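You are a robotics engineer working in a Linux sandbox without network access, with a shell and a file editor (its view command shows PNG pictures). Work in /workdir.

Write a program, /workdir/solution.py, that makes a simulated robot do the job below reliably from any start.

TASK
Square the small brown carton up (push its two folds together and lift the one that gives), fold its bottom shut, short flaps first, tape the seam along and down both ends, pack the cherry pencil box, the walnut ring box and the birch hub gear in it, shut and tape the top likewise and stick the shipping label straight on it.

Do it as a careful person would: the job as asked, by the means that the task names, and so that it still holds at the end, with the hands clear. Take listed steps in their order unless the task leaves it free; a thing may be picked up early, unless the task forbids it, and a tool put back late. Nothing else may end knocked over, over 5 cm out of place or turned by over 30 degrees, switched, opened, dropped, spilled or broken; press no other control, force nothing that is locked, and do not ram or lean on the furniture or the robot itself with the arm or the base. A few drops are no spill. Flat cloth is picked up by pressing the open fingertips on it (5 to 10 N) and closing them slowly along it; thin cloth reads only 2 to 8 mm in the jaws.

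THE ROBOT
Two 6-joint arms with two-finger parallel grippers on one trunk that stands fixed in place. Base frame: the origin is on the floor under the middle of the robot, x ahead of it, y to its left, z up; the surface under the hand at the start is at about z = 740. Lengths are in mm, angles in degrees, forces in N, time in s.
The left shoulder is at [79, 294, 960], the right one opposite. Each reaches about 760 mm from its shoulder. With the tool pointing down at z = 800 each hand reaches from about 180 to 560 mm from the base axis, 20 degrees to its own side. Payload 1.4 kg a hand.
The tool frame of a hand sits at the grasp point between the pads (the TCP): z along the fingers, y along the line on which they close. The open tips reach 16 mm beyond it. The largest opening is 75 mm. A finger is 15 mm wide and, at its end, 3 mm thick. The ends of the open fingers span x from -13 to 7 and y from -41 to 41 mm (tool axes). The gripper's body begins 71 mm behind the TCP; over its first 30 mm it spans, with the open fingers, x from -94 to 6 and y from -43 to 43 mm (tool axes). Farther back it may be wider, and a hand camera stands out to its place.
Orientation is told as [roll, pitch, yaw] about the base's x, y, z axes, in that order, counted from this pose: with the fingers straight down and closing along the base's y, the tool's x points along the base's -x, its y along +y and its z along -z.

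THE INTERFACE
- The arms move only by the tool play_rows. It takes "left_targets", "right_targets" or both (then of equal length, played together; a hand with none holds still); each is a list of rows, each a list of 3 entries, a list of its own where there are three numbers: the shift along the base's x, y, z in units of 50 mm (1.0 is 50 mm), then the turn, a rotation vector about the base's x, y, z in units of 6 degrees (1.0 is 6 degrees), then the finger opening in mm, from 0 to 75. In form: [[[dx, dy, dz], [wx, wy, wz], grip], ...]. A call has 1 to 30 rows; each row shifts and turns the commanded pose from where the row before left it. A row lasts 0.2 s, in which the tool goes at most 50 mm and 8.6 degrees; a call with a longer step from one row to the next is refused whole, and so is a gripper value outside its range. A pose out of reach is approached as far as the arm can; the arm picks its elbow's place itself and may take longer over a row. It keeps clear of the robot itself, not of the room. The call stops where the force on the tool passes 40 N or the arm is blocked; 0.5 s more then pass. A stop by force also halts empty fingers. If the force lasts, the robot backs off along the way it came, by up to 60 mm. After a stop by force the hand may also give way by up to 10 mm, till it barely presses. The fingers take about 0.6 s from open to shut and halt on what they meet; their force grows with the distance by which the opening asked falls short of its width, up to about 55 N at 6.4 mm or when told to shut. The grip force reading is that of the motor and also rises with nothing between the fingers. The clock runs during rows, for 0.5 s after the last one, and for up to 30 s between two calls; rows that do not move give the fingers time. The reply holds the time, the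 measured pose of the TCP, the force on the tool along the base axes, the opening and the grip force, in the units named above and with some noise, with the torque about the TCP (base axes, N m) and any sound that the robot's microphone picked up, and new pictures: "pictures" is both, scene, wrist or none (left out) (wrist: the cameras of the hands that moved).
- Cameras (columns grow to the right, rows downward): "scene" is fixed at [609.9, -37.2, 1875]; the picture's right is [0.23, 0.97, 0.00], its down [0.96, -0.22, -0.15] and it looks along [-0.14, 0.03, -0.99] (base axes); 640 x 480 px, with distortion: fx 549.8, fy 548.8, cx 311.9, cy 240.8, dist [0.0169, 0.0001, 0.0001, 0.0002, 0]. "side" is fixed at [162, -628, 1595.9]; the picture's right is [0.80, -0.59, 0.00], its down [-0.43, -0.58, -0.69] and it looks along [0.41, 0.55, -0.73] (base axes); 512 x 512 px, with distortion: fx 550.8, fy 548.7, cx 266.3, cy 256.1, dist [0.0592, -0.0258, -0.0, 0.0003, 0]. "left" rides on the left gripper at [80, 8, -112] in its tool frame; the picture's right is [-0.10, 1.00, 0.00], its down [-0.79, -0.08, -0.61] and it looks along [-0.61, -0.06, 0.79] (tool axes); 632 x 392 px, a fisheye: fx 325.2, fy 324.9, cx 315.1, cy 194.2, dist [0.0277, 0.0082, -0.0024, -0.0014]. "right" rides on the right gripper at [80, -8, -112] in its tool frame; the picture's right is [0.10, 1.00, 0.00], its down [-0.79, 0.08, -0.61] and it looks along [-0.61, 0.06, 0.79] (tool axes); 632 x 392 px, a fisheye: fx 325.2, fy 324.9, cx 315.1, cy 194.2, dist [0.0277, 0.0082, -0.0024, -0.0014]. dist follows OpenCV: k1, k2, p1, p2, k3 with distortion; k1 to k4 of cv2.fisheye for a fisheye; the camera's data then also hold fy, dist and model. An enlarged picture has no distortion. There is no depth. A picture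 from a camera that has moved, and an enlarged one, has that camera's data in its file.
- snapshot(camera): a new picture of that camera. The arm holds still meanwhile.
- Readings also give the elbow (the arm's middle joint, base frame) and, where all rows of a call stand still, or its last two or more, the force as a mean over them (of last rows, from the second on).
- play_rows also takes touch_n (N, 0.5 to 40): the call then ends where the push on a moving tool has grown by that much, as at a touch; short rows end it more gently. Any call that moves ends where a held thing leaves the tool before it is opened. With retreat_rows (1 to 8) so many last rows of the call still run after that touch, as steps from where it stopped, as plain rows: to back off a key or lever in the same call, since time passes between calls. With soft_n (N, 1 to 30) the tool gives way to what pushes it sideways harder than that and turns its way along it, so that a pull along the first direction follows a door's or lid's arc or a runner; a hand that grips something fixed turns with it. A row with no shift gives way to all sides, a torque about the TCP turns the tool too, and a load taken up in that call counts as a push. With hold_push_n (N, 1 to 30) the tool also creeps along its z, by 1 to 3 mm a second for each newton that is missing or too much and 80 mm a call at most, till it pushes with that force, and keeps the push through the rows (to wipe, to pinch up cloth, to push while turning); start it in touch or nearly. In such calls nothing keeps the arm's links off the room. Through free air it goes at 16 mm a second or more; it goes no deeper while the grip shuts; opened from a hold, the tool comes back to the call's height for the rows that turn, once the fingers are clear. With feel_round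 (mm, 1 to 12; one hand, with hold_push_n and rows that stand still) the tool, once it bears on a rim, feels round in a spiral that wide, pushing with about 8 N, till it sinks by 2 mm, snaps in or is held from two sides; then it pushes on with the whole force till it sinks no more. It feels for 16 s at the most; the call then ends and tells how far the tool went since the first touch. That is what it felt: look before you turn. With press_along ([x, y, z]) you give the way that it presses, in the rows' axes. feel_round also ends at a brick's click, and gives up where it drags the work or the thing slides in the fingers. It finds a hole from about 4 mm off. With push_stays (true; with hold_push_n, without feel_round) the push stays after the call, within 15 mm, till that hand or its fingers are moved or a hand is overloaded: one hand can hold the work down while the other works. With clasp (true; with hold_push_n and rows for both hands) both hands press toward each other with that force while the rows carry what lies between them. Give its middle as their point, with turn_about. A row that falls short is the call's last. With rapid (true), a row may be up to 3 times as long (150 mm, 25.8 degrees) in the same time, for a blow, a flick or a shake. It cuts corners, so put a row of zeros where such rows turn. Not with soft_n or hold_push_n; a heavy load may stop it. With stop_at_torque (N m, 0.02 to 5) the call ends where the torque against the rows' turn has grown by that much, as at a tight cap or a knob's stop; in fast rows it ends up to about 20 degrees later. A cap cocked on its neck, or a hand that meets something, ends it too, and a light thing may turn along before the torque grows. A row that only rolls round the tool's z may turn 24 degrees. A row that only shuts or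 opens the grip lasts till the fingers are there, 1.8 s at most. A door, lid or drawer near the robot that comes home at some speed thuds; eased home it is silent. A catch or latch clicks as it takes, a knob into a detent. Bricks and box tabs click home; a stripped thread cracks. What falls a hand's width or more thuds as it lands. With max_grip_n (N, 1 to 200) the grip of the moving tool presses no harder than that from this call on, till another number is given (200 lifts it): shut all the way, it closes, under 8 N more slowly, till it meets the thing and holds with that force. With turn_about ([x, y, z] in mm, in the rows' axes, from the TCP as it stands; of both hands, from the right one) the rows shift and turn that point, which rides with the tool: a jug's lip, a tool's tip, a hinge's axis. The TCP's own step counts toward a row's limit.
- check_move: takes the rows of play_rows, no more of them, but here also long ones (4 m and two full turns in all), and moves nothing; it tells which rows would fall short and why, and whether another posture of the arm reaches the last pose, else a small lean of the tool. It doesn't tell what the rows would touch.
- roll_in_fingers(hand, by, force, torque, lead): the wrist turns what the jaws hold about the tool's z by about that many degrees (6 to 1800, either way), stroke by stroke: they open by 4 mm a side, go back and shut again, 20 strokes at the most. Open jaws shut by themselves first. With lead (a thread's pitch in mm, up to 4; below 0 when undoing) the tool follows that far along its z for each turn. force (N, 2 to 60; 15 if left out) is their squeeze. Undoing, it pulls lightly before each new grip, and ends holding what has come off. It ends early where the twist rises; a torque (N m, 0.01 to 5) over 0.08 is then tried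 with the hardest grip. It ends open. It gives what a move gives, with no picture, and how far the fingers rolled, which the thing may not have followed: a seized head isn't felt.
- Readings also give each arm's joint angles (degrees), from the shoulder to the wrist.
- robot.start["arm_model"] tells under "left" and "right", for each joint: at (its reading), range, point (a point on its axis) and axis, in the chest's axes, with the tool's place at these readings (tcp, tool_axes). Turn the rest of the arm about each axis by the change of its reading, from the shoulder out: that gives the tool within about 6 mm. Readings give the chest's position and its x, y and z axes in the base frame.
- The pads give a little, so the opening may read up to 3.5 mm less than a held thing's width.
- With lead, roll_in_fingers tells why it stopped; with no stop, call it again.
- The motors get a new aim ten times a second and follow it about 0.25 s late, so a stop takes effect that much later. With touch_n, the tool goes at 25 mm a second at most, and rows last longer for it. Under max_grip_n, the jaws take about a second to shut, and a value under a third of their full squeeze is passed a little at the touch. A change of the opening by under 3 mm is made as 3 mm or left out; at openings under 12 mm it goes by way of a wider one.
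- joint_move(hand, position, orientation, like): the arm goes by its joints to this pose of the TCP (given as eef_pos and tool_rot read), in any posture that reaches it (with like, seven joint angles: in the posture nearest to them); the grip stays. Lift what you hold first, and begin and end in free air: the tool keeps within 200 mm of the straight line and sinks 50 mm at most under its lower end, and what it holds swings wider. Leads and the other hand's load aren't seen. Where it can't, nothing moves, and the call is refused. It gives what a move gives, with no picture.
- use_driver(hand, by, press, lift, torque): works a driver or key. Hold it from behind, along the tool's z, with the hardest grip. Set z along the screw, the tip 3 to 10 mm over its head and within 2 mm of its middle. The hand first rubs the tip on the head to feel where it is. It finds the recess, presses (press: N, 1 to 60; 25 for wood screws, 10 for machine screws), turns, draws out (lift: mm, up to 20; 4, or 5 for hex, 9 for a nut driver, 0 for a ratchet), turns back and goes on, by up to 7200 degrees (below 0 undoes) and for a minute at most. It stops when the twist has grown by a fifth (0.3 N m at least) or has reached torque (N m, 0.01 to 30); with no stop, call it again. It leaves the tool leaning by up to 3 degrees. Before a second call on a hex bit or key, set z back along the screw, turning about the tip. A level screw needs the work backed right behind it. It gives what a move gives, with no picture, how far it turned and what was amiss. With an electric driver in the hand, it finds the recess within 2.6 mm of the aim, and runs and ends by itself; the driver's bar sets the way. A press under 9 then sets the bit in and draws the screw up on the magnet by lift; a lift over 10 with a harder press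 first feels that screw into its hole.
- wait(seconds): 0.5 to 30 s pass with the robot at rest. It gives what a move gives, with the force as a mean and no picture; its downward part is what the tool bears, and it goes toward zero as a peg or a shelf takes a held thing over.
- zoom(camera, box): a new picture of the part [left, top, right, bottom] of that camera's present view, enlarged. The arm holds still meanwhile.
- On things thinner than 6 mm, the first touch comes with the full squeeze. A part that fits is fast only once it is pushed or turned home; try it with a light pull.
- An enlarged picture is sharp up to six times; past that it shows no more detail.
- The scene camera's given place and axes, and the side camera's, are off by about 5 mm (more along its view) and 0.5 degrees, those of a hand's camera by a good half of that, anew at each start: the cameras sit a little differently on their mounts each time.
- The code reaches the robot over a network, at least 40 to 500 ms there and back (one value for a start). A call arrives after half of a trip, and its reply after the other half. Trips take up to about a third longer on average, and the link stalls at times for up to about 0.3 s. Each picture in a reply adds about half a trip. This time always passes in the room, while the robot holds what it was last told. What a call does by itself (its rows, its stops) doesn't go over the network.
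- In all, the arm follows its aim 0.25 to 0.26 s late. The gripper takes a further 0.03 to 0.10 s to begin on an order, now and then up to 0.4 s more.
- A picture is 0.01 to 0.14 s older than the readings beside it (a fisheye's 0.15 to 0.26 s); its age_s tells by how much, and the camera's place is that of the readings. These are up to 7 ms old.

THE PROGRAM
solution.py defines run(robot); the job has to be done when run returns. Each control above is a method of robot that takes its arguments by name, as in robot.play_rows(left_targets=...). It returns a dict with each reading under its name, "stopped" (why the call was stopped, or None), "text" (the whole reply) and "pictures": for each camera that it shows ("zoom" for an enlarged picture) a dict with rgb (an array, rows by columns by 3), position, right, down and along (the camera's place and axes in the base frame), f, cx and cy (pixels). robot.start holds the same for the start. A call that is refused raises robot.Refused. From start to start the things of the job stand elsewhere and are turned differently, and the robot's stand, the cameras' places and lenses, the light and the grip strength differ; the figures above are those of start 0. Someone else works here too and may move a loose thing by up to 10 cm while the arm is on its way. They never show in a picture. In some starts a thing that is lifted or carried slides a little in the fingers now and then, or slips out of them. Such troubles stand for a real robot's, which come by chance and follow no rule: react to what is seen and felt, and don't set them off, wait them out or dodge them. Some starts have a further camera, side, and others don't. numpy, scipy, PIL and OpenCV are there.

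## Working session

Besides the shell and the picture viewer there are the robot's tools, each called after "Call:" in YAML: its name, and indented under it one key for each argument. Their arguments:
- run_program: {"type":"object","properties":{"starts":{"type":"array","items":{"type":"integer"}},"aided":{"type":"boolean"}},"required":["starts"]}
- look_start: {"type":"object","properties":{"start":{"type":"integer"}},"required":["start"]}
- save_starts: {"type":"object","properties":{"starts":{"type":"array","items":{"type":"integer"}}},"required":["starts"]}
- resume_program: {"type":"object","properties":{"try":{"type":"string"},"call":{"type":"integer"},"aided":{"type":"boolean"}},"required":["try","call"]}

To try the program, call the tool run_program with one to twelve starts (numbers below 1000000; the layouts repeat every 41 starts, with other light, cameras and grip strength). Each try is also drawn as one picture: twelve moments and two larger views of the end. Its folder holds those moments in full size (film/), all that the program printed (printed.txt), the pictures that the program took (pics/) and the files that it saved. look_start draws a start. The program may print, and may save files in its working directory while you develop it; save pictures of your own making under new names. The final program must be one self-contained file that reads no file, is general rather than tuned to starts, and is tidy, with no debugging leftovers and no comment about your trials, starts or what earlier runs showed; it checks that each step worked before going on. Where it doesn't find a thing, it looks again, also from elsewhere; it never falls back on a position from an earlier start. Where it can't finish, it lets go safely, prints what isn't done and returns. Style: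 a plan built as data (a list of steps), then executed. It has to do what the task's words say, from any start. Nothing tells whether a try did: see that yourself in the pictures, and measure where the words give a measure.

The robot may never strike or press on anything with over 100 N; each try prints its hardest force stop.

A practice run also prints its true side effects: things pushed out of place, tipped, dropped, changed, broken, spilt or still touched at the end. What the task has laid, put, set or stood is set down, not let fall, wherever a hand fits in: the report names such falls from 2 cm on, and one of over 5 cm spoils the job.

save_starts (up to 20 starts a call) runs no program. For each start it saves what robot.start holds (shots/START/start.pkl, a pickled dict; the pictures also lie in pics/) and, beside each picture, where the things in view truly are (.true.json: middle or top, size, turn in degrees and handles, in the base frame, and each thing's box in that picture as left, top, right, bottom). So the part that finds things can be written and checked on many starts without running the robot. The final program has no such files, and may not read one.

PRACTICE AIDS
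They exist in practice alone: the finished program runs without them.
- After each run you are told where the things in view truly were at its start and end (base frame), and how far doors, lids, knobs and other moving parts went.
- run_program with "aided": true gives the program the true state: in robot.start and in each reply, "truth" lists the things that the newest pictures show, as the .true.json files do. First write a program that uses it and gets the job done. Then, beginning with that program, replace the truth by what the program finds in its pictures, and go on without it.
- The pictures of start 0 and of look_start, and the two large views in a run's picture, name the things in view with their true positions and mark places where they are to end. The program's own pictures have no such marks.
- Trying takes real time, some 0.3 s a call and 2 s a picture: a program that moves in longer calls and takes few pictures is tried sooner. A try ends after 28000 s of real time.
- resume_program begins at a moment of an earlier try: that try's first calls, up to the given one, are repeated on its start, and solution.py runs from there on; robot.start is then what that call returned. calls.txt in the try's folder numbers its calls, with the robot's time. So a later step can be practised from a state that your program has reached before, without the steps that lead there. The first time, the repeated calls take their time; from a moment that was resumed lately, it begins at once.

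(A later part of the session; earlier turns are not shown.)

```bash
cd /workdir && cat src/c_view.py src/d_box.py src/e_job.py
```

```text
# ----------------------------------------------------------------------------- pictures

class View:
    """A picture and its camera."""

    def __init__(self, picture):
        self.rgb = np.asarray(picture['rgb'], np.float32)
        self.eye = np.array(picture['position'], float)
        self.axes = np.c_[picture['right'], picture['down'], picture['along']]
        self.f, self.centre = vec(picture['f'], picture.get('fy', picture['f'])), vec(picture['cx'], picture['cy'])
        self.fisheye = picture.get('model') == 'fisheye'
        self.dist = np.array(picture.get('dist', np.zeros(5)), float)
        self.size = vec(*self.rgb.shape[1::-1])
        self.hidden = np.zeros(self.rgb.shape[:2], np.uint8)
        self.images = {}

    def image(self, kind):
        if kind not in self.images:
            self.images[kind] = kind(self.rgb)
        return self.images[kind]

    def moved(self, shift, spin):
        view = copy.copy(self)
        view.eye, view.axes = self.eye + shift, turn(spin) @ self.axes
        return view

    def bend(self, r):
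        k = self.dist
        if self.fisheye:
            r = np.arctan(r)
            return r * (1 + r ** 2 * (k[0] + r ** 2 * (k[1] + r ** 2 * (k[2] + r ** 2 * k[3]))))
        return r * (1 + r ** 2 * k[0] + np.minimum(r, 1) ** 4 * k[1])

    def project(self, points):
        p = (points - self.eye) @ self.axes
        flat = p[..., :2] / np.maximum(p[..., 2:], 1e-3)
        r = norm(flat)[..., None] + 1e-9
        return self.centre + self.f * flat * self.bend(r) / r

    def rays(self, pixels):
        bent = (pixels - self.centre) / self.f
        table = tan(np.linspace(0, 80, 400))
        r = norm(bent)[..., None] + 1e-9
        flat = bent * np.interp(r, self.bend(table), table) / r
        return unit(np.concatenate([flat, np.ones_like(r)], -1)) @ self.axes.T

    def on_level(self, pixels, z):
        rays = self.rays(pixels)
        return self.eye + rays * (z - self.eye[2]) / rays[..., 2:]

    def hide(self, points):
        """Marks the part of the picture that these points span as hidden by the robot."""
        if ((points - self.eye) @ self.axes[:, 2] > 5).all():
            hull = cv2.convexHull(np.clip(self.project(points), -5000, 5000).astype(np.int32))
            cv2.fillConvexPoly(self.hidden, hull, 1)
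            cv2.polylines(self.hidden, [hull], True, 1, 7)

    def hide_balls(self, balls):
        ring = np.array([heading(a) for a in range(0, 360, 30)]) @ self.axes.T
        for ball in balls:
            self.hide(ball[:3] + ball[3] * ring)

    def shows(self, pixels, border=4):
        inside = ((pixels > border) & (pixels < self.size - border)).all(-1)
        return inside & (sample(self.hidden, pixels) == 0)


def gripper_hulls(opening):
    """Corner points of both fingers and of the gripper's body, in tool axes."""
    finger = np.array([(x, y + opening / 2, z) for z, xs, ys in ((16, (-10, 4), (0, 3)), (-15, (-22, 5), (0, 13)),
                                                                 (-55, (-60, 7), (0, 28)), (-71, (-60, 7), (0, 28)))
                       for x in xs for y in ys])
    body = np.array([(x, y, z) for x in (-60, 8) for y in (-46, -15, 15, 46) for z in (-66, -110)], float)
    return finger, finger * (1, -1, 1), body


def sample(image, pixels):
    flat = pixels.reshape(-1, 2)
    values = ndimage.map_coordinates(image, flat.T[::-1], order=1, mode='nearest')
    return values.reshape(pixels.shape[:-1])


def warmth(rgb):
    """How brown each pixel is: about 0 for the grey table and the robot, 1 for card and wood."""
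    rgb = cv2.GaussianBlur(rgb, (0, 0), 0.7)
    tint = (rgb[..., 0] - rgb[..., 2]) / (rgb.sum(-1) + 25)
    grey = np.percentile(tint[rgb.sum(-1) > 120], 15)
    return np.clip((tint - grey - 0.03) / 0.16, 0, 1)


def outline(view, blocks, others=(), step=7):
    """Points on the blocks' outline against the background: block, local place, pixel, outward direction."""
    which, local, pixels, outward = [], [], [], []
    for i, block in enumerate(blocks):
        eye = (view.eye - block.c) @ block.axes / block.half
        for k, a, b in itertools.product(range(3), (-1, 1), (-1, 1)):
            if (a * eye[k - 1] > 1) == (b * eye[k - 2] > 1):
                continue
            n = int(min(2 * block.half[k] * view.f[0] / norm(view.eye - block.c) / step, 30))
            if n == 0:
                continue
            edge = np.roll(np.c_[np.linspace(-1, 1, n + 2)[1:-1], np.full(n, b), np.full(n, a)], k, 1)
            px = view.project(block.points(edge))
            across = unit(view.project(block.points(edge) + block.axes[:, k]) - px + 1e-12) @ [[0, 1], [-1, 0]]
            inner = view.project(block.points(edge * np.roll([1, 0.99, 0.99], k)))
            across *= np.sign(((px - inner) * across).sum(-1, keepdims=True))
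            which, local, pixels, outward = which + [i] * n, local + [edge], pixels + [px], outward + [across]
    if not which:
        return np.zeros(0, int), np.zeros((0, 3)), np.zeros((0, 2)), np.zeros((0, 2))
    which, local, pixels, outward = np.array(which), np.vstack(local), np.vstack(pixels), np.vstack(outward)
    free = view.shows(pixels)
    for reach in (1.5, 4):
        rays = view.rays(pixels + reach * outward)
        for block in (*blocks, *others):
            free &= np.isinf(block.depth(view.eye, rays))
    return which[free], local[free], pixels[free], outward[free]


def located(blocks, which, local):
    c, half, axes = (np.array([getattr(b, name) for b in blocks])[which] for name in ('c', 'half', 'axes'))
    return c + (axes @ (local * half)[..., None])[..., 0]


def edges_near(image, pixels, outward, reach):
    """For each point, how far outward the image steps down most within its reach, and by how much."""
    steps = np.arange(-1, 1.001, 0.5 / (reach.max(initial=0) + 4)) * (reach.max(initial=0) + 4)
    profile = sample(image, pixels[:, None] + steps[:, None] * outward[:, None])
    drop = ndimage.correlate1d(profile, np.r_[1, 2, 3, 3, 3, 2, 0, -2, -3, -3, -3, -2, -1] / 14, mode='nearest')
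    far = np.abs(steps) / (reach[:, None] + 3)
    best = np.clip(np.where(far < 1, drop * (1 - 0.4 * far ** 2), -1).argmax(1), 1, len(steps) - 2)
    before, peak, after = (drop[np.arange(len(best)), best + k] for k in (-1, 0, 1))
    return steps[best] + 0.5 * np.clip((after - before) / (4 * peak - 2 * before - 2 * after + 1e-6), -1, 1), peak


def search(view, model, guesses, reach, kind=warmth, others=(), step=8):
    """The best of the guesses, each shifted over the table (its first two numbers), and how well it does."""
    line = np.arange(-(reach // step), reach // step + 1) * step
    shifts = np.array([(x, y, 0) for x in line for y in line], float)
    bare, best = copy.copy(view), (-1, guesses[0])
    bare.hidden = np.zeros_like(view.hidden)
    for guess in guesses:
        blocks = model(guess)
        which, local, _, outward = outline(bare, blocks, others, step=12)
        points, across = located(blocks, which, local) + shifts[:, None], 0.8 * step * outward @ view.axes[:, :2].T
        inner, outer = view.project(points - across), view.project(points + across)
        shown = view.shows(inner) & view.shows(outer)
        drop = sample(view.image(kind), inner) - sample(view.image(kind), outer)
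        score = (np.where(shown, drop, 0.3).sum(1) / (len(which) + 5))
        if score.max() > best[0]:
            best = score.max(), np.r_[guess[:2] + shifts[score.argmax(), :2], guess[2:]]
    return best[::-1]


def fit(views, model, guess, spread, sway, kind=warmth, others=()):
    """Moves a model's outline onto the edges in the views, whose cameras may move as sway allows.

    The unknowns are counted in standard deviations. Returns them, their covariance, and for each view
    how many points of the outline it shows and how many of those lie on an edge."""
    n = len(guess)

    def scene(s):
        moves = (sway @ s[n:]).reshape(-1, 6)
        return model(guess + spread * s[:n]), [view.moved(move[:3], move[3:]) for view, move in zip(views, moves)]

    def shifts(s):
        blocks, moved = scene(s)
        return np.concatenate([((view.project(located(blocks, *m[:2])) - m[2]) * m[3]).sum(-1)
                               for view, m in zip(moved, marks)])

    s = np.zeros(n + sway.shape[1])
    for wide in (1.5, 1, 0.5, 0.25, 0.1, 0):
        blocks, moved = scene(s)
        marks = [outline(view, blocks, others) for view in moved]
        cuts = np.cumsum([len(m[0]) for m in marks])[:-1]
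        J = np.stack([shifts(s + d) / 0.01 for d in 0.01 * np.eye(len(s))], -1)
        blur = np.hypot(0.7, 0.7 * np.concatenate([view.f[0] / norm(located(blocks, *m[:2]) - view.eye)
                                                   for view, m in zip(moved, marks)]))
        reach = np.clip(wide * norm(J), 2 * blur, 40)
        found = [edges_near(view.image(kind), m[2], m[3], r) for view, m, r in zip(views, marks, np.split(reach, cuts))]
        offset, strength = (np.concatenate(f) for f in zip(*found))
        step = np.zeros(len(s))
        for scale in np.geomspace(reach, np.maximum(1.5 * blur, reach / 4), 6):
            weight = np.clip(2.5 * strength - 0.4, 0, 1) / (1 + ((J @ step - offset) / scale) ** 2) ** 2 / (5 * blur ** 2)
            H = J.T @ (weight[:, None] * J) + np.eye(len(s))
            step = np.linalg.solve(H, J.T @ (weight * offset) - s)
        s = s + step
    on_edge = np.split((strength > 0.25) & (np.abs(J @ step - offset) < 2.2 * blur), cuts)
    return s, np.linalg.inv(H), np.array([(len(e), e.sum()) for e in on_edge])


class Eyes:
    """Takes pictures, finds things in them, and learns on the way how the cameras and the arms are off."""

    PART = {'scene': slice(0, 6), LEFT: slice(6, 27), RIGHT: slice(27, 48)}

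    def __init__(self, rig):
        self.rig, self.scene_error = rig, np.zeros(6)
        self.doubt = np.diag(np.r_[4, 4, 7, 0.4, 0.4, 0.4, Arm.DOUBT, Arm.DOUBT] ** 2)
        self.scene = View(rig.robot.start['pictures']['scene'])

    @property
    def error(self):
        return np.r_[self.scene_error, self.rig.left.error, self.rig.right.error]

    def forget(self, hand):
        """The passing joint offsets do not outlast a long move."""
        passing = self.PART[hand].start + np.arange(6, 12)
        self.doubt[passing], self.doubt[:, passing] = 0, 0
        self.doubt[passing, passing] = Arm.DOUBT[6:12] ** 2
        self.rig.arms[hand].believe(self.rig.arms[hand].error * (np.arange(21) // 6 != 1))

    def look(self, camera='scene', around=None, size=None):
        """A new view; that of the scene camera may be enlarged to show so many millimetres around a point."""
        if around is None:
            view = View(self.rig.call('snapshot', camera=camera)['pictures'][camera])
        else:
            whole = self.scene
            half = min(size / 2 * whole.f[0] / norm(around - whole.eye), whole.size[1] / 2) * whole.size / whole.size[1]
            middle = np.clip(whole.project(around), half, whole.size - half)
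            box = [int(v) for v in (*(middle - half), *(middle + half))]
            view = View(self.rig.call('zoom', camera=camera, box=box)['pictures']['zoom'])

        def placement(error):
            if camera == 'scene':
                return view.eye + error[:3], turn(error[3:6]) @ view.axes
            arm, error = self.rig.arms[camera], error[self.PART[camera]]
            (tcp, R), (read_tcp, read_R) = arm.pose(error=error), arm.reading
            return tcp + R @ read_R.T @ (view.eye - read_tcp), R @ turn(error[18:]) @ read_R.T @ view.axes

        eye, axes = placement(self.error)
        nudged = [placement(self.error + d) for d in 0.01 * np.eye(48)]
        view.response = np.array([np.r_[e - eye, turn_of(a @ axes.T)] for e, a in nudged]).T / 0.01
        view.eye, view.axes, view.error = eye, axes, self.error
        for hand, arm in self.rig.arms.items():
            tcp, R = arm.pose()
            if hand == camera:
                for hull in gripper_hulls(arm.width):
                    view.hide(tcp + hull @ R.T)
            else:
                view.hide_balls(arm_balls(hand, arm.angles(), arm.width) + (0, 0, 0, 4))
            if arm.cargo is not None:
                view.hide_balls(placed(arm.cargo, tcp, R))
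        return view

    def updated(self, view):
        move = view.response @ (self.error - view.error)
        return view.moved(move[:3], move[3:])

    def locate(self, views, model, guesses, spread, least=0.55, **options):
        """The model's numbers that fit the views best, or None where they do not show it."""
        spread, n = np.array(spread, float), len(spread)
        root = np.linalg.cholesky(self.doubt + 1e-9 * np.eye(48))
        U, S, Vt = np.linalg.svd(np.vstack([view.response for view in views]) @ root, full_matrices=False)
        views = [self.updated(view) for view in views]
        fits = [(guess, *fit(views, model, guess, spread, U * S, **options)) for guess in np.array(guesses, float)]
        guess, s, covariance, counts = max(fits, key=lambda f: f[3].sum(0) @ (-0.5, 1) - f[1] @ f[1] / 2)
        shown, on_edge = counts.T
        self.last = s, covariance, counts
        if on_edge.sum() < max(12, least * shown.sum()):
            return None
        if (on_edge >= (least - 0.1) * shown - 5).all() and norm(s[n:]) < 3 + len(s[n:]) ** 0.5:
            basis = root @ Vt.T
            self.learn(basis @ s[n:], basis @ (np.eye(len(S)) - covariance[n:, n:]) @ basis.T)
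        return guess + spread * s[:n]

    def learn(self, change, gain):
        error = self.error + change
        self.scene_error, self.doubt = error[:6], self.doubt - gain
        for hand, arm in self.rig.arms.items():
            arm.believe(error[self.PART[hand]])

    def touched(self, hand, level, point=TIP, doubt=1.2):
        """Learns from a touch that this point of the tool is at this height."""
        def height(error):
            tcp, R = self.rig.arms[hand].pose(error=error[self.PART[hand]])
            return (tcp + R @ point)[2]

        miss = level - height(self.error)
        slope = np.array([height(self.error + d) - height(self.error) for d in 0.01 * np.eye(48)]) / 0.01
        along, variance = self.doubt @ slope, slope @ self.doubt @ slope + doubt ** 2
        if abs(miss) < 4 * variance ** 0.5 + 3:
            self.learn(along * miss / variance, np.outer(along, along) / variance)
        return miss

    def vantage(self, hand, target, blocks, sights=(), distance=(290, 430), height=(35, 85)):
        """Joint angles near the present ones from which the hand's camera sees the target from a new side."""
        random, n = np.random.default_rng(len(sights)), 6000
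        rise = random.uniform(*height, (n, 1))
        sight = cos(rise) * heading(random.uniform(-180, 180, n)) - sin(rise) * Z
        R = aim(sight, random.normal(size=(n, 3))) @ turn(24 * Y)
        q = inverse(hand, target - random.uniform(*distance, (n, 1)) * sight - R @ vec(80, 8 * SIDE[hand], -112), R)
        cost = np.abs((q - self.rig.arms[hand].q) * RATES).max(1) + np.where(leeway(q) < 8, np.inf, 0)
        for other in sights:
            cost += 4 * np.maximum(35 - np.degrees(np.arccos(np.clip(sight @ other, -1, 1))), 0)
        best = np.argsort(cost)[:min(300, np.isfinite(cost).sum())]
        free = best[self.rig.gap(hand, q[best], 75, blocks) > 40]
        if not len(free):
            raise Fault(f'the {hand} hand finds no place to look from')
        return q[free[0]], sight[free[0]]

# ----------------------------------------------------------------------------- the carton

LENGTH, WIDTH, HEIGHT, FLAP, BOARD = 220.0, 150.0, 101.0, 76.0, 3.0
STEP = 4.0                                              # the short flaps hinge so far below the long ones
LYING, ON_FLAPS, UPRIGHT = 'lying', 'on its flaps', 'upright'
NEAR, FAR = 'near', 'far'
NUMBERS = 'x', 'y', 'yaw', 'shear', LEFT, RIGHT, NEAR, FAR


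class Box:
    """The carton: its place, its heading from the left end to the right, the angle at its near left
    corner, and how far each flap on the rim is folded. Lying, its rim faces the robot."""

    def __init__(self, numbers, stance):
        self.numbers, self.stance = np.array(numbers, float), stance
        x, y, self.yaw, self.shear = self.numbers[:4]
        self.u, self.w, self.up = heading(self.yaw), heading(self.yaw + 90), Z
        if stance == LYING:
            self.w, self.up = Z, -self.w
            self.middle = vec(x, y, TABLE + BOARD + WIDTH / 2 * sin(self.shear))
        else:
            self.middle = vec(x, y, TABLE + HEIGHT / 2 + (FLAP if stance == ON_FLAPS else BOARD))
        self.s = cos(self.shear) * self.u + sin(self.shear) * self.w

    def __getitem__(self, name):
        return self.numbers[NUMBERS.index(name)]

    def but(self, stance=None, **changes):
        return Box([changes.get(name, self[name]) for name in NUMBERS], stance or self.stance)

    def at(self, along=0, across=0, up=0):
        """A point measured from the middle of the rim."""
        return self.middle + along * self.u + across * self.w + (up + HEIGHT / 2) * self.up

    def crease(self, flap):
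        """The middle of a flap's crease, the direction of the crease, and the way inward."""
        sign = 1 if flap in (LEFT, NEAR) else -1
        if flap in HANDS:
            inward = sign * np.cross(self.s, self.up)
            return self.at(-sign * LENGTH / 2, 0, -STEP) - BOARD / 2 * inward, self.s, inward
        return self.at() - sign * (WIDTH * self.s + BOARD * self.w) / 2, self.u, sign * self.w

    def plates(self):
        plates, lower = [], 0 if self.stance == UPRIGHT else FLAP
        for flap in NUMBERS[4:]:
            hinge, along, inward = self.crease(flap)
            length, height = (WIDTH, HEIGHT - 2 * STEP) if flap in HANDS else (LENGTH, HEIGHT)
            folded = cos(self[flap]) * self.up + sin(self[flap]) * inward
            for way, size in ((-self.up, (length + 2, BOARD, height + lower)), (folded, (length - 2, BOARD, FLAP))):
                plates.append(Block(hinge + size[2] / 2 * way, size, np.c_[along, np.cross(way, along), way]))
        return plates

    def bulk(self):
        """One block round it all."""
        axes = np.c_[self.u, self.w, self.up]
        corners = np.array(list(itertools.product((-1, 1), repeat=3)))
        points = np.vstack([plate.points(corners) for plate in self.plates()]) @ axes
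        return Block(axes @ (points.max(0) + points.min(0)) / 2, np.ptp(points, axis=0), axes)


def flat_box(x, y, yaw):
    return Box((x, y, yaw, 2, 0, 0, 0, 0), LYING)

# ----------------------------------------------------------------------------- the workplace

PARKED = vec(-10, -25, 110, 55, 90, 0)


def together(*poses):
    """Waypoints by hand, from a row of poses of both hands."""
    return {hand: [pose[hand] for pose in poses] for hand in poses[0]}


def backed(at, by, grip=None):
    """The same pose, drawn back along the fingers."""
    return At(at.p - by * at.R[:, 2], at.R, at.grip if grip is None else grip, STILL)


def raised(at, by, grip=None):
    return At(at.p + by * Z, at.R, at.grip if grip is None else grip, STILL)


class Job:
    """The robot and what it knows of the things on the table."""

    def __init__(self, rig):
        self.rig, self.eyes, self.arms = rig, rig.eyes, rig.arms
        self.move, self.left, self.right = rig.move, rig.left, rig.right
        self.box, self.spot, self.things = None, None, {}

    def blocks(self, *without):
        things = {**self.things, 'carton': [self.box.bulk()] if self.box else []}
        return [block for name, blocks in things.items() if name not in without for block in blocks]

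    def go(self, without=(), **goals):
        for hand, goal in goals.items():
            self.rig.travel(hand, goal, self.blocks(*without))

    def park(self, *hands):
        self.go(**{hand: PARKED for hand in hands if norm(self.arms[hand].q - PARKED) > 10})

    def look_from_elsewhere(self, hand, target, sights, **options):
        q, sight = self.eyes.vantage(hand, target, self.blocks(), sights, **options)
        self.go(**{hand: q})
        sights.append(sight)
        return self.eyes.look(hand)

    def fit_box(self, views, **spread):
        """Fits the carton's outline; the numbers named may be about so far from what is believed."""
        loose = dict.fromkeys(NUMBERS[4:], 1.5) if self.box.shear > 5 else {}
        spread = {'x': 12, 'y': 12, 'yaw': 5, **loose, **spread}

        def model(numbers):
            return self.box.but(**dict(zip(spread, numbers))).plates()

        guess = np.array([self.box[name] for name in spread])
        turned = [guess + a * (np.arange(len(guess)) == 2) for a in (0, -8, 8, -16, 16, -26, 26)]
        guesses = [guess] + [search(self.eyes.updated(view), model, turned, 120)[0] for view in views[:2]]
        found = self.eyes.locate(views, model, guesses, list(spread.values()))
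        if found is not None:
            self.box = self.box.but(**dict(zip(spread, found)))
        return found is not None

    def find_box(self, *hands, free=(), **spread):
        """Finds the carton anew from above and from these hands; the free ones may move for a better look."""
        views = [self.eyes.look(around=self.box.middle, size=520)] + [self.eyes.look(hand) for hand in hands]
        sights = []
        for hand in (*free, *free, None):
            if self.fit_box(views, **spread):
                return self.box
            if hand:
                views = [views[0], self.look_from_elsewhere(hand, self.box.middle, sights)]
        raise Fault('the carton is not to be seen')

    def study_box(self, hands=HANDS, looks=2, **spread):
        """Looks at the carton from several sides, which also tells where the hands truly are."""
        views, sights = [self.eyes.look(around=self.box.middle, size=520)], []
        for hand in hands:
            for _ in range(looks):
                views.append(self.look_from_elsewhere(hand, self.box.middle, sights))
            self.park(hand)
        if not self.fit_box(views, **spread):
            self.find_box(free=hands, **spread)
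        return self.box
```

```bash
cd /workdir && cat src/f_form.py src/g_flaps.py src/h_tape.py dev/e.py dev/harness.py dev/d.sh dev/last.sh dev/dry.py dev/k.py dev/core.py dev/s9.py
```

```text
# ----------------------------------------------------------------------------- forming the carton

def at_fold(box, hand, out, up, lean):
    """The shut fingers beyond one fold of the flat carton, their flat side toward it."""
    inward = SIDE[hand] * box.u
    return At(box.middle * LEVEL - (186 + out) * inward + (TABLE + up) * Z, aim(tan(lean) * inward - Z, box.up), 0, STILL)


def open_flat(job):
    """Pushes the two folds together and lifts the right one, so that the carton opens into a tube."""
    lean = {LEFT: 22, RIGHT: 0}
    job.go(**{hand: at_fold(job.box, hand, 20, 90, lean[hand]) for hand in HANDS})
    box = job.find_box(*HANDS)
    u, out = box.u, {LEFT: 10, RIGHT: 18}
    job.move(**{hand: at_fold(box, hand, out[hand], 14, lean[hand]) for hand in HANDS})
    job.move(6, **{hand: At(at_fold(box, hand, out[hand], -4, 0).p, push=-5 * Z) for hand in HANDS})
    for hand in HANDS:
        print('touch', hand, job.eyes.touched(hand, TABLE + 3 * sin(lean[hand])))
    job.move(8, left=At(job.left.now.p, push=10 * u - 24 * Z), right=at_fold(box, RIGHT, -4, 4, 0))
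    job.move(rows=4, right=At(at_fold(box, RIGHT, -6, 4, 0).p, push=-14 * u))
    job.move(rows=4, right=At(push=-22 * u))
    job.rig.show('pushed')
    corner = box.middle * LEVEL + TABLE * Z + ((job.left.now.p - box.middle) @ u + LENGTH + 3) * u

    def lifting(angle, force=0, out=6):
        return At(corner + (out + WIDTH * cos(angle)) * u + (1 + WIDTH * sin(angle) - np.interp(angle, (10, 60), (0, 18))) * Z,
                  aim(-tan(np.interp(angle, (28, 70, 90), (0, 5, 20))) * u - Z, box.up), 0, -force * u)

    job.move(rows=4, right=lifting(9, 22))
    job.move(right=[lifting(a, np.interp(a, (10, 16, 25, 35, 60, 75), (22, 20, 14, 10, 4, 2)))
                    for a in (11, 13, 16, *range(20, 86, 5))])
    job.rig.show('up')
    job.move(right=[*map(lifting, (70, 55, 40, 25)), lifting(20, out=46), raised(lifting(20, out=46), 110)])
    job.move(rows=3, left=At(push=STILL))
    job.move(left=At(job.left.goal.p - 25 * u + 110 * Z))
    middle = corner - (LENGTH - WIDTH * cos(26)) / 2 * u
    job.box = box.but(x=middle[0], y=middle[1], shear=26)
    if job.find_box(*HANDS, free=HANDS, shear=10)['shear'] < 14:
        raise Fault('the carton stayed flat')


def stand_on_flaps(job):
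    """Pinches the upper bottom flap of the lying tube and swings the tube onto its top flaps."""
    def swinging(angle, way, up=0, grip=None, back=0, pitch=0):
        box, end = job.box, job.box.but(ON_FLAPS, x=job.spot[0] - 10, y=job.spot[1] - 15, yaw=-75)
        u = heading(box.yaw + way * (end.yaw - box.yaw))
        rim = turn(-angle * u) @ np.cross(u, Z)
        hinge = (1 - way) * (box.crease(FAR)[0] - 40 * box.u) + way * (end.crease(FAR)[0] - 40 * end.u)
        hinge[2] = TABLE + (HEIGHT + FLAP) * sin(angle) + (5 + WIDTH * sin(box.shear)) * cos(angle) + up
        inward = -turn(-pitch * u) @ rim
        return At(hinge + 52 * rim - back * inward, aim(inward + tan(30) * u, -u), grip, STILL)

    job.park(RIGHT)
    job.go(left=swinging(0, 0, 50, 55, 25, 38))
    job.find_box(LEFT, shear=3)
    job.move(left=swinging(0, 0, -4, 55, 25, 38))
    job.move(10, left=swinging(0, 0, -2, 55, -8, 38))
    job.move(rows=5, left=swinging(0, 0, 15, 0, -4, 38))
    job.rig.show('pinch')
    if job.left.width < 1.2:
        job.move(left=backed(job.left.goal, 40, 55))
        raise Fault('the fingers missed the bottom flap')
    job.move(20, left=[swinging(38, 0.1, 25), swinging(60, 0.6, 25), swinging(90, 1, 25)])
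    job.move(8, left=swinging(90, 1, -1))
    job.move(rows=3, left=At(grip=30))
    job.move(left=backed(job.left.goal, 80))
    job.box = job.box.but(ON_FLAPS, x=job.spot[0] - 10, y=job.spot[1] - 15, yaw=-75)
    job.study_box([LEFT], 1, shear=5)


def on_diagonal(box, shear, out=0, up=0, force=0):
    """The sides of the shut fingers on the two sharp corners of the standing tube."""
    diagonal, poses = unit(LENGTH * box.u + WIDTH * box.s), {}
    ahead = cos(52) * np.cross(Z, diagonal) - sin(52) * Z
    half = np.hypot(LENGTH + WIDTH * cos(shear), WIDTH * sin(shear)) / 2
    for hand in HANDS:
        inward = SIDE[hand] * diagonal
        poses[hand] = At(box.middle - (half + 5 + out) * inward + 30 * ahead + up * Z,
                         aim(ahead + tan(17) * inward, np.cross(diagonal, -ahead)), 0, force * inward)
    return poses


def square_up(job):
    """Squeezes the long diagonal past square, so far that the tube springs back square."""
    shear = 133
    for attempt in range(4):
        job.go(**on_diagonal(job.box, job.box.shear, 45, 60))
        box = job.find_box(*HANDS, shear=4)
        job.move(**on_diagonal(box, box.shear, 25))
        job.move(8, **together(on_diagonal(box, box.shear, 3),
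                               *(on_diagonal(box, a, force=3) for a in np.linspace(box.shear + 15, shear, 4))))
        job.rig.show('squeezed'); job.rig.seen()
        job.move(10, **together(on_diagonal(box, 100), on_diagonal(box, 80, 25)))
        job.move(**on_diagonal(box, 80, 45, 110))
        job.box = box.but(yaw=yaw_of(LENGTH * box.u + WIDTH * box.s) - atan2(WIDTH, LENGTH), shear=88)
        box = job.find_box(*HANDS, shear=10)
        if box.shear > 86.5:
            return
        shear += 90 - box.shear
    raise Fault('the carton does not stay square')

# ----------------------------------------------------------------------------- the flaps

def pinching_short_flap(box, flap, angle=0, force=0):
    """The right hand's hold on either short flap."""
    hinge, crease, inward = box.crease(flap)
    along = cos(angle) * Z + sin(angle) * inward
    return At(hinge + 20 * crease + 46 * along, aim(tan(47 if flap == LEFT else 55) * crease - along, -crease), None, -force * Z)


def pinch(job, hand, pose, flaps):
    """Takes a flap between the fingers; pose gives the grasp for the carton as it is found."""
    job.go(**{hand: backed(pose(job.box), 65, 50)})
    job.find_box(hand, **flaps)
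    job.move(15, **{hand: [backed(pose(job.box), 50), pose(job.box)]})
    job.move(rows=4, **{hand: At(grip=0)})
    job.rig.show('pinch', [hand])
    if job.arms[hand].width < 1.2:
        job.move(20, **{hand: [At(grip=40), backed(pose(job.box), 65)]})
        raise Fault('the fingers missed the flap')


def let_go(job, hand, back=85, grip=30):
    job.move(rows=3, **{hand: At(grip=grip, push=STILL)})
    job.move(20, **{hand: backed(job.arms[hand].goal, back)})


def crease_short_flap(job, flap, carry=False):
    """Breaks a short flap's stiff crease by bending it in the fingers; before that it may carry the carton into place."""
    job.park(LEFT)
    pinch(job, RIGHT, lambda box: pinching_short_flap(box, flap, box[flap]), dict(shear=3, right=5))
    if carry:
        start, job.box = job.box, job.box.but(x=job.spot[0], y=job.spot[1], yaw=-70)
        job.move(10, 3, right=[raised(pinching_short_flap(box, flap, -6), 12) for box in (start, job.box)])
        job.rig.seen()
        job.move(6, 3, right=pinching_short_flap(job.box, flap))
    job.move(8, 4, right=[pinching_short_flap(job.box, flap, a, force=2) for a in (10, 25, 40, 58)])
    job.rig.seen()
    job.move(8, 6, right=[pinching_short_flap(job.box, flap, a, force=1) for a in (40, 27, 22)])
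    let_go(job, RIGHT)
    job.box = job.box.but(**{flap: 24})


def on_flap(box, flap, angle, radius, R, force=0, along=0):
    """The shut fingertips on the outside of a flap that is folded by this angle."""
    hinge, crease, inward = box.crease(flap)
    way, outside = sin(angle) * inward + cos(angle) * Z, sin(angle) * Z - cos(angle) * inward
    thick = BOARD / 2 + np.abs(outside @ R) @ vec(7.5, 3, 0)
    return At(hinge + along * crease + radius * way + thick * outside, R, 0, -force * outside)


def on_short_flap(box, hand, angle, force=0, radius=None):
    inward = box.crease(hand)[2]
    lean = np.interp(angle, (0, 60, 90, 120, 150), (25, 35, 35, 28, 15))
    if hand == LEFT:
        along, tilt = 0, np.interp(angle, (0, 45, 120), (20, 12, 4))
    else:
        along, tilt = np.interp(angle, (45, 90), (0, -15)), np.interp(angle, (0, 45, 90), (28, 18, 10))
    return on_flap(box, hand, angle, radius or np.interp(angle, (30, 90), (68, 62)),
                   aim(tan(lean) * inward + tan(tilt) * box.w - Z, -inward), force, along)


def fold_short_flaps(job):
    """Pushes both short flaps in; the left is bent so far that it stays, the right hand keeps the right one down."""
    def pushing(angle, force=0, radius=None):
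        return {hand: on_short_flap(job.box, hand, min(angle, end), force, radius)
                for hand, end in ((LEFT, 180), (RIGHT, 92))}

    start = min(job.box[LEFT], job.box[RIGHT])
    job.go(**dict(reversed(pushing(start - 25, 0, 125).items())))
    job.find_box(*HANDS, shear=3, left=5, right=5)
    job.move(15, **together(pushing(start - 28, 0, 72), pushing(start - 12)))
    job.move(8, **together(*(pushing(a, np.interp(a - start, (0, 25), (0.5, 4.2))) for a in np.linspace(start, 92, 6))))
    job.rig.show('92'); job.rig.seen()
    job.move(8, **together(*(pushing(a, 4) for a in (110, 130, 156))))
    job.rig.show('156'); job.rig.seen()
    job.move(10, **together(pushing(130, 3), pushing(110, 2.5), pushing(92, 2.5)))
    job.move(15, left=[on_short_flap(job.box, LEFT, 60), on_short_flap(job.box, LEFT, 25, 0, 130)])
    job.box = job.box.but(left=88, right=90)


def pinching_far_flap(box, angle=0, moment=0):
    along = cos(angle) * Z - sin(angle) * box.w
    return At(box.crease(FAR)[0] - 83 * box.u + 48 * along, aim(tan(60) * box.u - along, -along), None,
              -4 * moment * Z, moment * box.u)


def on_near_flap(box, angle, force=0, radius=None):
    R = aim(tan(np.interp(angle, (0, 90), (25, 35))) * box.w - tan(35) * box.u - Z, -box.w)
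    return on_flap(box, NEAR, angle, radius or np.interp(angle, (50, 90), (68, 60)), R, force, np.interp(angle, (40, 90), (0, 15)))


def on_far_flap(box, angle, force=0, radius=None, grip=26):
    """The left hand's farther finger on the far flap; at the end the nearer one is on the near flap."""
    at = on_flap(box, FAR, angle, radius or np.interp(angle, (40, 90), (66, 62)), aim(tan(38) * box.u - Z, -box.u), force, -30)
    return At(at.p - (grip / 2 + np.interp(angle, (60, 90), (3, 1.5))) * box.w, at.R, grip, at.push)


def braced(path, hold):
    """The right hand's path, while the left, which holds the carton as given, pushes back."""
    return {RIGHT: path, LEFT: [At(hold.p, hold.R, None, hold.push[:3] - at.push[:3] * LEVEL,
                                   hold.push[3:] - np.cross(at.p - hold.p, at.push[:3]) * Z / 1000) for at in path]}


def fold_long_flaps(job):
    """The left hand bends the far flap over the short ones, which frees the right hand to push the near one shut."""
    pinch(job, LEFT, lambda box: pinching_far_flap(box, box[FAR]), dict(shear=3))
    box = job.box
    job.move(8, 4, left=[pinching_far_flap(box, a, m) for a, m in ((8, 0.12), (20, 0.2), (32, 0.25), (44, 0.3))])
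    job.rig.show('far'); job.rig.seen()
    hold = job.left.goal
    job.move(10, right=raised(job.right.goal, 12))
    job.move(right=[At(job.right.goal.p + 100 * Z + 20 * box.u), on_near_flap(box, -20, 0, 125)])
    job.box = box.but(far=42, right=86)
    box = job.find_box(RIGHT, x=6, y=6, yaw=3, shear=3, far=6)
    job.move(15, right=on_near_flap(box, -14, 0, 68))
    for angles in ((0, 12, 25), (38, 50), (62, 75), (85, 93)):
        job.move(8, **braced([on_near_flap(box, a, np.interp(a, (0, 25), (1, 6.5))) for a in angles], hold))
        job.rig.show(f'near {angles[-1]}'); job.rig.seen()


def hold_long_flaps(job):
    """The left hand leaves the far flap, pushes it shut from outside and ends with a finger on either long flap."""
    job.move(rows=3, right=At(on_near_flap(job.box, 90).p, push=-15 * Z), left=At(push=job.left.push * 0.7))
    job.move(8, left=pinching_far_flap(job.box, 26, 0.05))
    let_go(job, LEFT, 70)
    job.box = job.box.but(near=90, right=90, left=90, far=20)
    job.go(left=on_far_flap(job.box, -5, 0, 135))
    box = job.find_box(LEFT, shear=2, far=8)
    job.move(rows=3, right=At(on_near_flap(box, 90).p, push=-15 * Z))
    job.move(15, left=[on_far_flap(box, box[FAR] - 22, 0, 100), on_far_flap(box, box[FAR] - 16)])
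    for angles in ((box[FAR], 35, 48), (62, 76, 88)):
        job.move(8, left=[on_far_flap(box, a, np.interp(a, (box[FAR], 45), (1, 6))) for a in angles])
        job.rig.show(f'far {angles[-1]}'); job.rig.seen()
    job.move(rows=5, left=on_far_flap(box, 90, 19), right=At(push=-4 * Z))
    job.move(15, right=backed(job.right.goal, 60))
    job.box = box.but(far=90)
    job.find_box(RIGHT, shear=2, far=3, near=3)
    job.rig.show('held')

# ----------------------------------------------------------------------------- the tape gun

GUN_WEIGHT, GUN_MIDDLE, ROLLER, ROLLER_RADIUS = 3.0, vec(25, 0, 30), vec(141.5, -50.5, 31), 12.0
GUN_BALLS = np.array([(x, -17.5, 29, 19) for x in (-137, -110, -80, -50)]
                     + [(36 + 30 * cos(a), 8.5 + 30 * sin(a), 31, 28) for a in range(0, 360, 60)]
                     + [(141.5, -50.5, z, 13) for z in (14, 31, 48)] + [(110, -25, 22, 22)])
FOR_TURNING = vec(-60, -17.5, 8), aim(tan(32) * X - Z, -X)      # holds on the handle: fingertips and tool axes
FOR_TAPING = vec(-47, -17.5, 9), aim(tan(15) * X - Z, X)        # in the axes of the gun as it lies


def gun_blocks(place):
    axes, origin = turn(place[2] * Z), vec(place[0], place[1], TABLE)
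    return [Block(origin + axes @ c, size, axes) for c, size in
            (((-89, -17.5, 23), (128, 22, 46)), ((36, 8.5, 29), (104, 104, 58)), ((122, -36, 29), (64, 54, 58)))]


def at_gun(place, hold, up=0, grip=None):
    """The fingertips at the handle of the gun that lies at this place."""
    axes = turn(place[2] * Z)
    return At(vec(place[0], place[1], TABLE + up) + axes @ hold[0], axes @ hold[1], grip, STILL)


def take_gun(job, hold):
    job.go(right=at_gun(job.gun, hold, 90, 60))
    job.move(15, right=at_gun(job.gun, hold))
    job.move(rows=4, right=At(grip=0))
    job.rig.show('gun', [RIGHT])

    def in_hand(points):
        return (points - hold[0]) @ hold[1] + TIP

    job.right.load, job.right.cargo = (GUN_WEIGHT, in_hand(GUN_MIDDLE)), np.c_[in_hand(GUN_BALLS[:, :3]), GUN_BALLS[:, 3]]
    del job.things['gun']
    job.move(15, right=at_gun(job.gun, hold, 100))
    return in_hand(ROLLER)


def lay_gun(job, place, hold):
    job.go(right=at_gun(place, hold, 100))
    job.move(15, right=at_gun(place, hold, 15))
    job.move(5, right=at_gun(place, hold, 0))
    job.right.load = job.right.cargo = None
    job.move(rows=2, right=At())
    job.move(rows=3, right=At(grip=55))
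    job.move(20, right=at_gun(place, hold, 80))
    job.gun, job.things['gun'] = place, gun_blocks(place)


def rolling(box, along, up, lean=0, push=None):
    """The gun hanging over the seam with its roller here, its handle leaning toward the left end."""
    down = sin(lean) * box.u - cos(lean) * Z
    return At(box.at(along, 0, up), aim(-box.w, down) @ FOR_TAPING[1], None, push)
def exp(robot):
    j = DevJob(robot, ('049_start22', 153)); b=j.rig; B=j.box; u=B.u; R=j.right
    def where(n): p=R.now.p-B.at(); print(f'[{b.n}]',n,np.array([p@u,p@B.w,p[2]]),'er',turn_of(R.now.R@R.goal.R.T)@np.c_[u,B.w,Z],'F',R.force@np.c_[u,B.w,Z])
    def see(n,al=90,up=-10): where(n); b.dlook('side', B.at(al,0,up), 260, n)
    def go(*pts,v=5,**k): j.move(v,right=[rolling(B,*p) for p in pts],**k)
    go((165,-52,0),v=15); b.settle(RIGHT); where('pre')
    for a in (140,132,125,118): go((a,-52,0)); where(a)
    d=(R.now.p-B.at())@u-125; R.point=R.point-d*(u@R.now.R); print('d',d)
    go((112,-52,0)); where('w'); go((112,-25,0),(112,-8,0)); see('up')
    go((111,9,0)); where('c1'); go((103,5,0),(93,-2,0)); see('c2')
    go((75,-2,0)); where('top'); go((75,22,0),(62,22,0)); see('lift',70); go((62,-2,0),(45,-2,0)); see('land',70)
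    j.move(rows=3,right=rolling(B,30,13.5,0,-12*Z)); where('pressing')
    j.move(rows=3,left=At(push=STILL)); j.move(15,left=backed(j.left.goal,70)); b.seen(); j.park(LEFT)
    go((-90,13.5,0,-7*Z),v=10); see('end',-40); b.seen()
    go((-105,0,0,STILL),(-115,0,0),(-135,8,0),(-165,5,0)); see('air',-120); b.seen()
    go((-175,-20,-5)); see('air2',-120); go((-180,-35,-15)); see('air3',-120);  go((-185,-45,-25)); see('air4',-120); b.seen(); go((-230,60,0),v=15); see('off',-120); b.dlook('scene',B.at(),350,'all')
# ---- dev harness
import pickle, json, traceback, sys
np.set_printoptions(precision=1, suppress=True, linewidth=220)
_log = open('log.txt', 'a') if __name__ == '<run_path>' else None
_print = print
def print(*a): _print(*a, file=_log, flush=True)
def dproject(c, P):
    d = P - c['position']; return np.stack([c['cx'] + c['f'] * (d @ c['right']) / (d @ c['along']), c['cy'] + c['f'] * (d @ c['down']) / (d @ c['along'])], -1)
def _enc(o):
    if type(o).__module__ in ('<run_path>', '__main__', __name__) and hasattr(o, '__dict__') and not callable(o): return ('__obj__', type(o).__name__, _enc(o.__dict__))
    if isinstance(o, dict): return {k: _enc(v) for k, v in o.items()}
    if isinstance(o, list): return [_enc(v) for v in o]
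    return o
def _dec(o):
    if isinstance(o, tuple) and len(o) == 3 and isinstance(o[0], str) and o[0] == '__obj__':
        x = object.__new__(globals()[o[1]]); x.__dict__.update(_dec(o[2])); return x
    if isinstance(o, dict): return {k: _dec(v) for k, v in o.items()}
    if isinstance(o, list): return [_dec(v) for v in o]
    return o
class DevRig(Rig):
    def __init__(s, robot, resume=None):
        if resume: robot.start['pictures'] = pickle.load(open(f'/workdir/shots/{resume[0].split("start")[1]}/start.pkl', 'rb'))['pictures']
        Rig.__init__(s, robot); s.n = 0; s.mem = {}; s.states = {}
        if resume:
            st = pickle.load(open(f'/workdir/runs/{resume[0]}/states.pkl', 'rb')); s.states = {k: v for k, v in st.items() if k <= resume[1]}
            d = _dec(pickle.loads(st[resume[1]])); s.arms, s.mem, s.n = d['arms'], d['mem'], resume[1]; s.left, s.right = s.arms[LEFT], s.arms[RIGHT]; s.dcams = st[-1]; s.eyes.scene_error, s.eyes.doubt = d['eyes']; [a.__dict__.setdefault('trim', np.zeros(6)) for a in s.arms.values()]
        else: s.dcams = s.states[-1] = {k: {**robot.start['pictures'][k], 'rgb': robot.start['pictures'][k]['rgb'].shape} for k in ('scene', 'side') if k in robot.start['pictures']}
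    def keep(s):
        if hasattr(s, 'job'): s.mem['job'] = {k: v for k, v in s.job.__dict__.items() if k not in ('rig', 'eyes', 'arms', 'move', 'left', 'right')}
        s.states[s.n] = pickle.dumps(_enc(dict(arms=s.arms, mem=s.mem, eyes=(s.eyes.scene_error, s.eyes.doubt)))); pickle.dump(s.states, open('states.pkl', 'wb'))
    def call(s, control, **a):
        r = Rig.call(s, control, **a); s.n += 1
        if control == 'play_rows':
            x = [l for l in r['text'].splitlines() if not l.startswith(('clock', 'left_', 'right_', 'chest')) and 'joints allow' not in l and 'picture' not in l]
            if x or r['stopped']: print(f'   [{s.n}] >>', x, r['stopped'])
        s.keep(); return r
    def show(s, tag='', hands=HANDS):
        t = f"[{s.n}] {tag} t={s.reply.get('clock')}"
        for h in hands:
            a = s.arms[h]; t += f"\n    {h[0]} p={a.now.p} e={a.now.p-a.goal.p} er={turn_of(a.now.R@a.goal.R.T)} F={a.force} w={a.width} q={np.round(a.q).astype(int)}"
        print(t); s.keep()
    def dsave(s, name, p):
        cv2.imwrite(f'v{s.n:03d}_{name}.png', p['rgb'][:, :, ::-1])
        pickle.dump(dict(cam={k: v for k, v in p.items() if k != 'rgb'}, truth=s.reply.get('truth'), arms=_enc(s.arms)), open(f'v{s.n:03d}_{name}.pkl', 'wb'))
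    def dlook(s, cam, P, size, name):
        if cam in HANDS: s.dsave(name, s.call('snapshot', camera=cam)['pictures'][cam]); return
        c = s.dcams[cam]; u = dproject(c, np.asarray(P, float)); h, w = c['rgb'][:2]
        k = size / 2 * c['f'] / norm(P - np.array(c['position'])); kx = k * w / h
        s.dsave(name, s.call('zoom', camera=cam, box=[int(b) for b in (max(0, u[0] - kx), max(0, u[1] - k), min(w, u[0] + kx), min(h, u[1] + k))])['pictures']['zoom'])
    def truth(s):
        t = s.reply.get('truth') or []
        if isinstance(t, dict): t = t['things']
        return {x['name'].replace('small brown carton ', ''): x for x in t}
    def carton(s):
        T = s.truth(); o = ''
        if 'small brown carton' in T:
            x = T['small brown carton']; o += f"C {x['centre']} yaw {x['yaw']} tilt {x['tilt']} "
        o += ' '.join(f"{''.join(w[0] for w in k.split())}={x['now']:.0f}" for k, x in sorted(T.items(), key=lambda kv: kv[0].split()[1:]+kv[0].split()[:1]) if 'now' in x)
        print('   ', o)
    def seen(s):
        if 'DRY' in globals(): return
        s.call('snapshot', camera='scene'); s.carton()
    def sketch(s, views, blocks, name, others=()):
        for k, v in enumerate(views):
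            v = s.eyes.updated(v); im = np.ascontiguousarray(v.rgb[:, :, ::-1].astype(np.uint8))
            for p in outline(v, blocks, others)[2]: cv2.circle(im, tuple(int(round(c * 8)) for c in p), 9, (0, 255, 0), -1, cv2.LINE_AA, 3)
            cv2.imwrite(f'v{s.n:03d}_{name}{k}.png', im)
class DevJob(Job):
    def __init__(s, robot, resume=None):
        rig = DevRig(robot, resume); Job.__init__(s, rig); s.sk = True
        s.__dict__.update(rig.mem.get('job', {})); rig.job = s
    def fit_box(s, views, **spread):
        if 'DRY' in globals(): return True
        pickle.dump(_enc(dict(views=[dict(v.__dict__, rgb=v.rgb.astype(np.uint8), images={}) for v in views], box=s.box, spread=spread, arms=s.arms, eyes=(s.eyes.scene_error, s.eyes.doubt), truth=s.rig.truth())), open(f'f{s.rig.n:03d}.pkl', 'wb'))
        b0 = s.box; e0 = {h: a.now.p for h, a in s.arms.items()}; ok = Job.fit_box(s, views, **spread); z, cov, cnt = s.eyes.last
        T = s.rig.truth(); x = T.get('small brown carton'); t = ''
        if x:
            f = s.box.crease(NEAR)[0] - 50.5 * s.box.up
            if s.box.stance == UPRIGHT: f = s.box.crease(FAR)[0] - 50.5 * Z
            t = f"err {f - x['centre']} {wrap(s.box.yaw - x['yaw'], 180):.1f}"
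        print(f"[{s.rig.n}] fit {ok} {s.box.numbers} d={(s.box.numbers - b0.numbers)[:4]} cnt={cnt.tolist()} |s|={norm(z[len(spread) + 3:]):.1f} {t} tips", *[s.arms[h].now.p - e0[h] for h in HANDS]); s.rig.carton()
        if s.sk: s.rig.sketch(views, s.box.plates(), 'fit')
        s.rig.keep(); return ok
    def stub(s, st):
        T = json.load(open(f'/workdir/shots/{st}/pics/000_scene.true.json')); T = {x['name']: x for x in (T['things'] if isinstance(T, dict) else T)}
        for k in ('cherry pencil box', 'walnut ring box', 'birch hub gear'): s.things[k] = [lying(*T[k]['centre'][:2], T[k]['yaw'], T[k]['size'])]
        s.things['placard'] = [Block((850, 0, 880), (300, 500, 280))]; s.things['feeder'] = [lying(616, -333, 0, (130, 130, 76))]; s.things['gun'] = [lying(439, -449, 10, (307, 125, 58))]
        s.things['wall'] = [Block((400, 800, 1000), (1200, 400, 1000))]; s.spot = vec(420, 15)
if 'DRY' in globals(): Eyes.look = lambda s, *a, **k: None
def run(robot):
    try: exp(robot)
    except Exception: print(traceback.format_exc()[-700:])
#!/bin/bash
cd /workdir; dev/x.sh && python3 dev/dry.py $1 2>&1 | awk '{ if ($0 ~ /lee=-|lee=[0-7]\(|trunk=-|trunk=1?[0-9] |arms=-|arms=[12]?[0-9]$/ || $0 !~ /lee=/) print }' | tail -25
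#!/bin/bash
# print the newest run's output and build a montage of its saved pictures
cd /workdir; rm -f dev/t.png; d=$(ls -d runs/* | sort | tail -1); echo $d; cut -c1-260 $d/log.txt | tail -${3:-80}
ls $d/v*.png >/dev/null 2>&1 && python3 dev/mont.py dev/t.png ${1:-3} ${2:-1.0} $d/v*.png
import sys,os,pickle,builtins
os.makedirs('/tmp/dry',exist_ok=True); os.chdir('/tmp/dry')
G={'__name__':'dry','DRY':True}; exec(compile(open('/workdir/solution.py').read(),'solution.py','exec'),G); globals().update({k:v for k,v in G.items() if k not in('print','__name__')})
G['print']=lambda *a: None; G['DRY']=True
class Fake:
    start=pickle.load(open(f'/workdir/shots/{sys.argv[1] if len(sys.argv)>1 else 22}/start.pkl','rb')); Refused=RuntimeError
def play(s,paths,pictures='none',**kw):
    fr=[f for f in traceback.extract_stack() if f.filename=='solution.py']; fr=fr[min(1,len(fr)-1)] if fr[min(1,len(fr)-1)].name not in ('move','go','park','travel','glide') else fr[0]; o=f"{fr.name}:{fr.lineno} "; B={}
    for h in HANDS:
        a=s.arms[h]; path=paths.get(h,[a.goal]); q=np.array([a.joints(at) for at in path]); B[h]=arm_balls(h,q,path[-1].grip); q0=q-a.error[:6]
        if h in paths:
            m=np.minimum(q0-LIMITS[:,0],LIMITS[:,1]-q0).min(0); o+=f"{h[0]} n={len(q)} lee={m.min():.0f}(J{m.argmin()+1}) trunk={gap_to_trunk(B[h]).min():.0f} table={(B[h][...,2]-B[h][...,3]).min()-740:.0f} dq={np.abs(np.diff(np.vstack([a.q,q]),axis=0)).max():.0f} | "
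            for at in path: a.sent=a.command(at)
            a.reading=forward(h,a.q-a.error[:6]-a.error[6:12]-a.give)[:2]; a.width=max(a.grip,2.6)
    print(o+f"arms={gap_between(B[LEFT],B[RIGHT]).min():.0f}"); return {'stopped':None,'text':''}
D=G['DevRig']; D.play=play; D.dlook=lambda *a:None; D.carton=lambda *a:None; D.keep=lambda s:None
L0=G['exp'].__code__.co_firstlineno-1
G['exp'](Fake())
exec(open('/workdir/dev/core.py').read())
def J(h,at): return inverse(h,at.p-at.R@TIP,at.R)
def rep(h,path,grip=0):
    q=np.array([J(h,a) for a in path]); m=np.minimum(q-LIMITS[:,0],LIMITS[:,1]-q).min(0); B=arm_balls(h,q,grip)
    return f"{m.min():4.0f}(J{m.argmin()+1}) t{gap_to_trunk(B).min():4.0f}"
def lee(h,path): return leeway(np.array([J(h,a) for a in path])).min()
def B0(x=420,y=15,yaw=-70,shear=90,st=ON_FLAPS,f=(0,0,0,0)): return Box((x,y,yaw,shear,*f),st)
import glob as _g, pickle, sys
for _f in sorted(_g.glob('/workdir/src/[a-z]_*.py')): exec(compile(open(_f).read(),_f,'exec'))
np.set_printoptions(precision=1,suppress=True,linewidth=220)
def draw(view,blocks,others=(),scale=1,col=(0,255,0),im=None):
    if im is None: im=cv2.resize(view.rgb[:,:,::-1].astype(np.uint8),None,fx=scale,fy=scale,interpolation=cv2.INTER_CUBIC)
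    for p in outline(view,blocks,others)[2]: cv2.circle(im,tuple(int(round(((v+.5)*scale-.5)*8)) for v in p),8,col,-1,cv2.LINE_AA,3)
    return im
def montage(ims,cols,fn='/workdir/dev/t.png'):
    h=max(i.shape[0] for i in ims); w=max(i.shape[1] for i in ims); M=np.zeros((h*((len(ims)+cols-1)//cols),w*cols,3),np.uint8)
    for k,i in enumerate(ims): M[k//cols*h:k//cols*h+i.shape[0],k%cols*w:k%cols*w+i.shape[1]]=i
    cv2.imwrite(fn,M)
exec(open('/workdir/dev/k.py').read())
def G(hold): return (ROLLER-hold[0])@hold[1]+TIP, np.c_[(GUN_BALLS[:,:3]-hold[0])@hold[1]+TIP,GUN_BALLS[:,3]]
def gb(b,pts,tau):
    global FOR_TAPING
    FOR_TAPING=vec(-47,-17.5,9),aim(tan(tau)*X-Z,X)
    pt,cg=G(FOR_TAPING); P=[rolling(b,*p) for p in pts]; q=np.array([inverse(RIGHT,a.p-a.R@pt,a.R) for a in P]); B=np.concatenate([arm_balls(RIGHT,q,22),placed(cg,*forward(RIGHT,q)[:2])],1)
    return B.reshape(-1,4),leeway(q).min(),gap_to_trunk(B).min()
rs=np.random.default_rng(0)
def best(b,tau,pts,n=6000):
    RB,l,t=gb(b,pts,tau)
    def ev(v):
        p=b.at()+v[:,:1]*b.u+v[:,1:2]*b.w+3*Z; z=tan(v[:,2:3])*b.u+tan(v[:,3:4])*b.w-Z; R=aim(z,heading(b.yaw+180+v[:,4])); q=inverse(LEFT,p-R@TIP,R)
        g=np.full(len(v),-999.); ok=leeway(q)>10; g[ok]=gap_between(arm_balls(LEFT,q[ok],0),RB); return g,q
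    lo,hi=vec(-95,-60,-45,-45,-120),vec(95,68,55,45,120); v=rs.uniform(lo,hi,(n//4,5)); g,q=ev(v)
    for s in (.12,.05,.02):
        v=np.clip(v[np.argsort(-g)[:20]].repeat(20,0)+rs.normal(size=(400,5))*s*(hi-lo),lo,hi); g,q=ev(v)
    k=g.argmax(); return f"gap {g[k]:4.0f} hold {v[k].round()} lee {l:.0f} trunk {t:.0f}"
END=[(-100,13,30),(-120,9,45),(-125,0,51),(-125,-52,51),(-128,-55,30)]
for x,y,yaw in ((391,4,-61),(430,-30,-65),(430,-70,-65),(430,-70,-80),(430,-110,-75),(400,-70,-70),(430,-30,-55)):
  for tau in (3,15):
    print(x,y,yaw,tau,*[best(B0(x,y,yaw,90,st),tau,END) for st in (ON_FLAPS,UPRIGHT)],sep=' | ')
```

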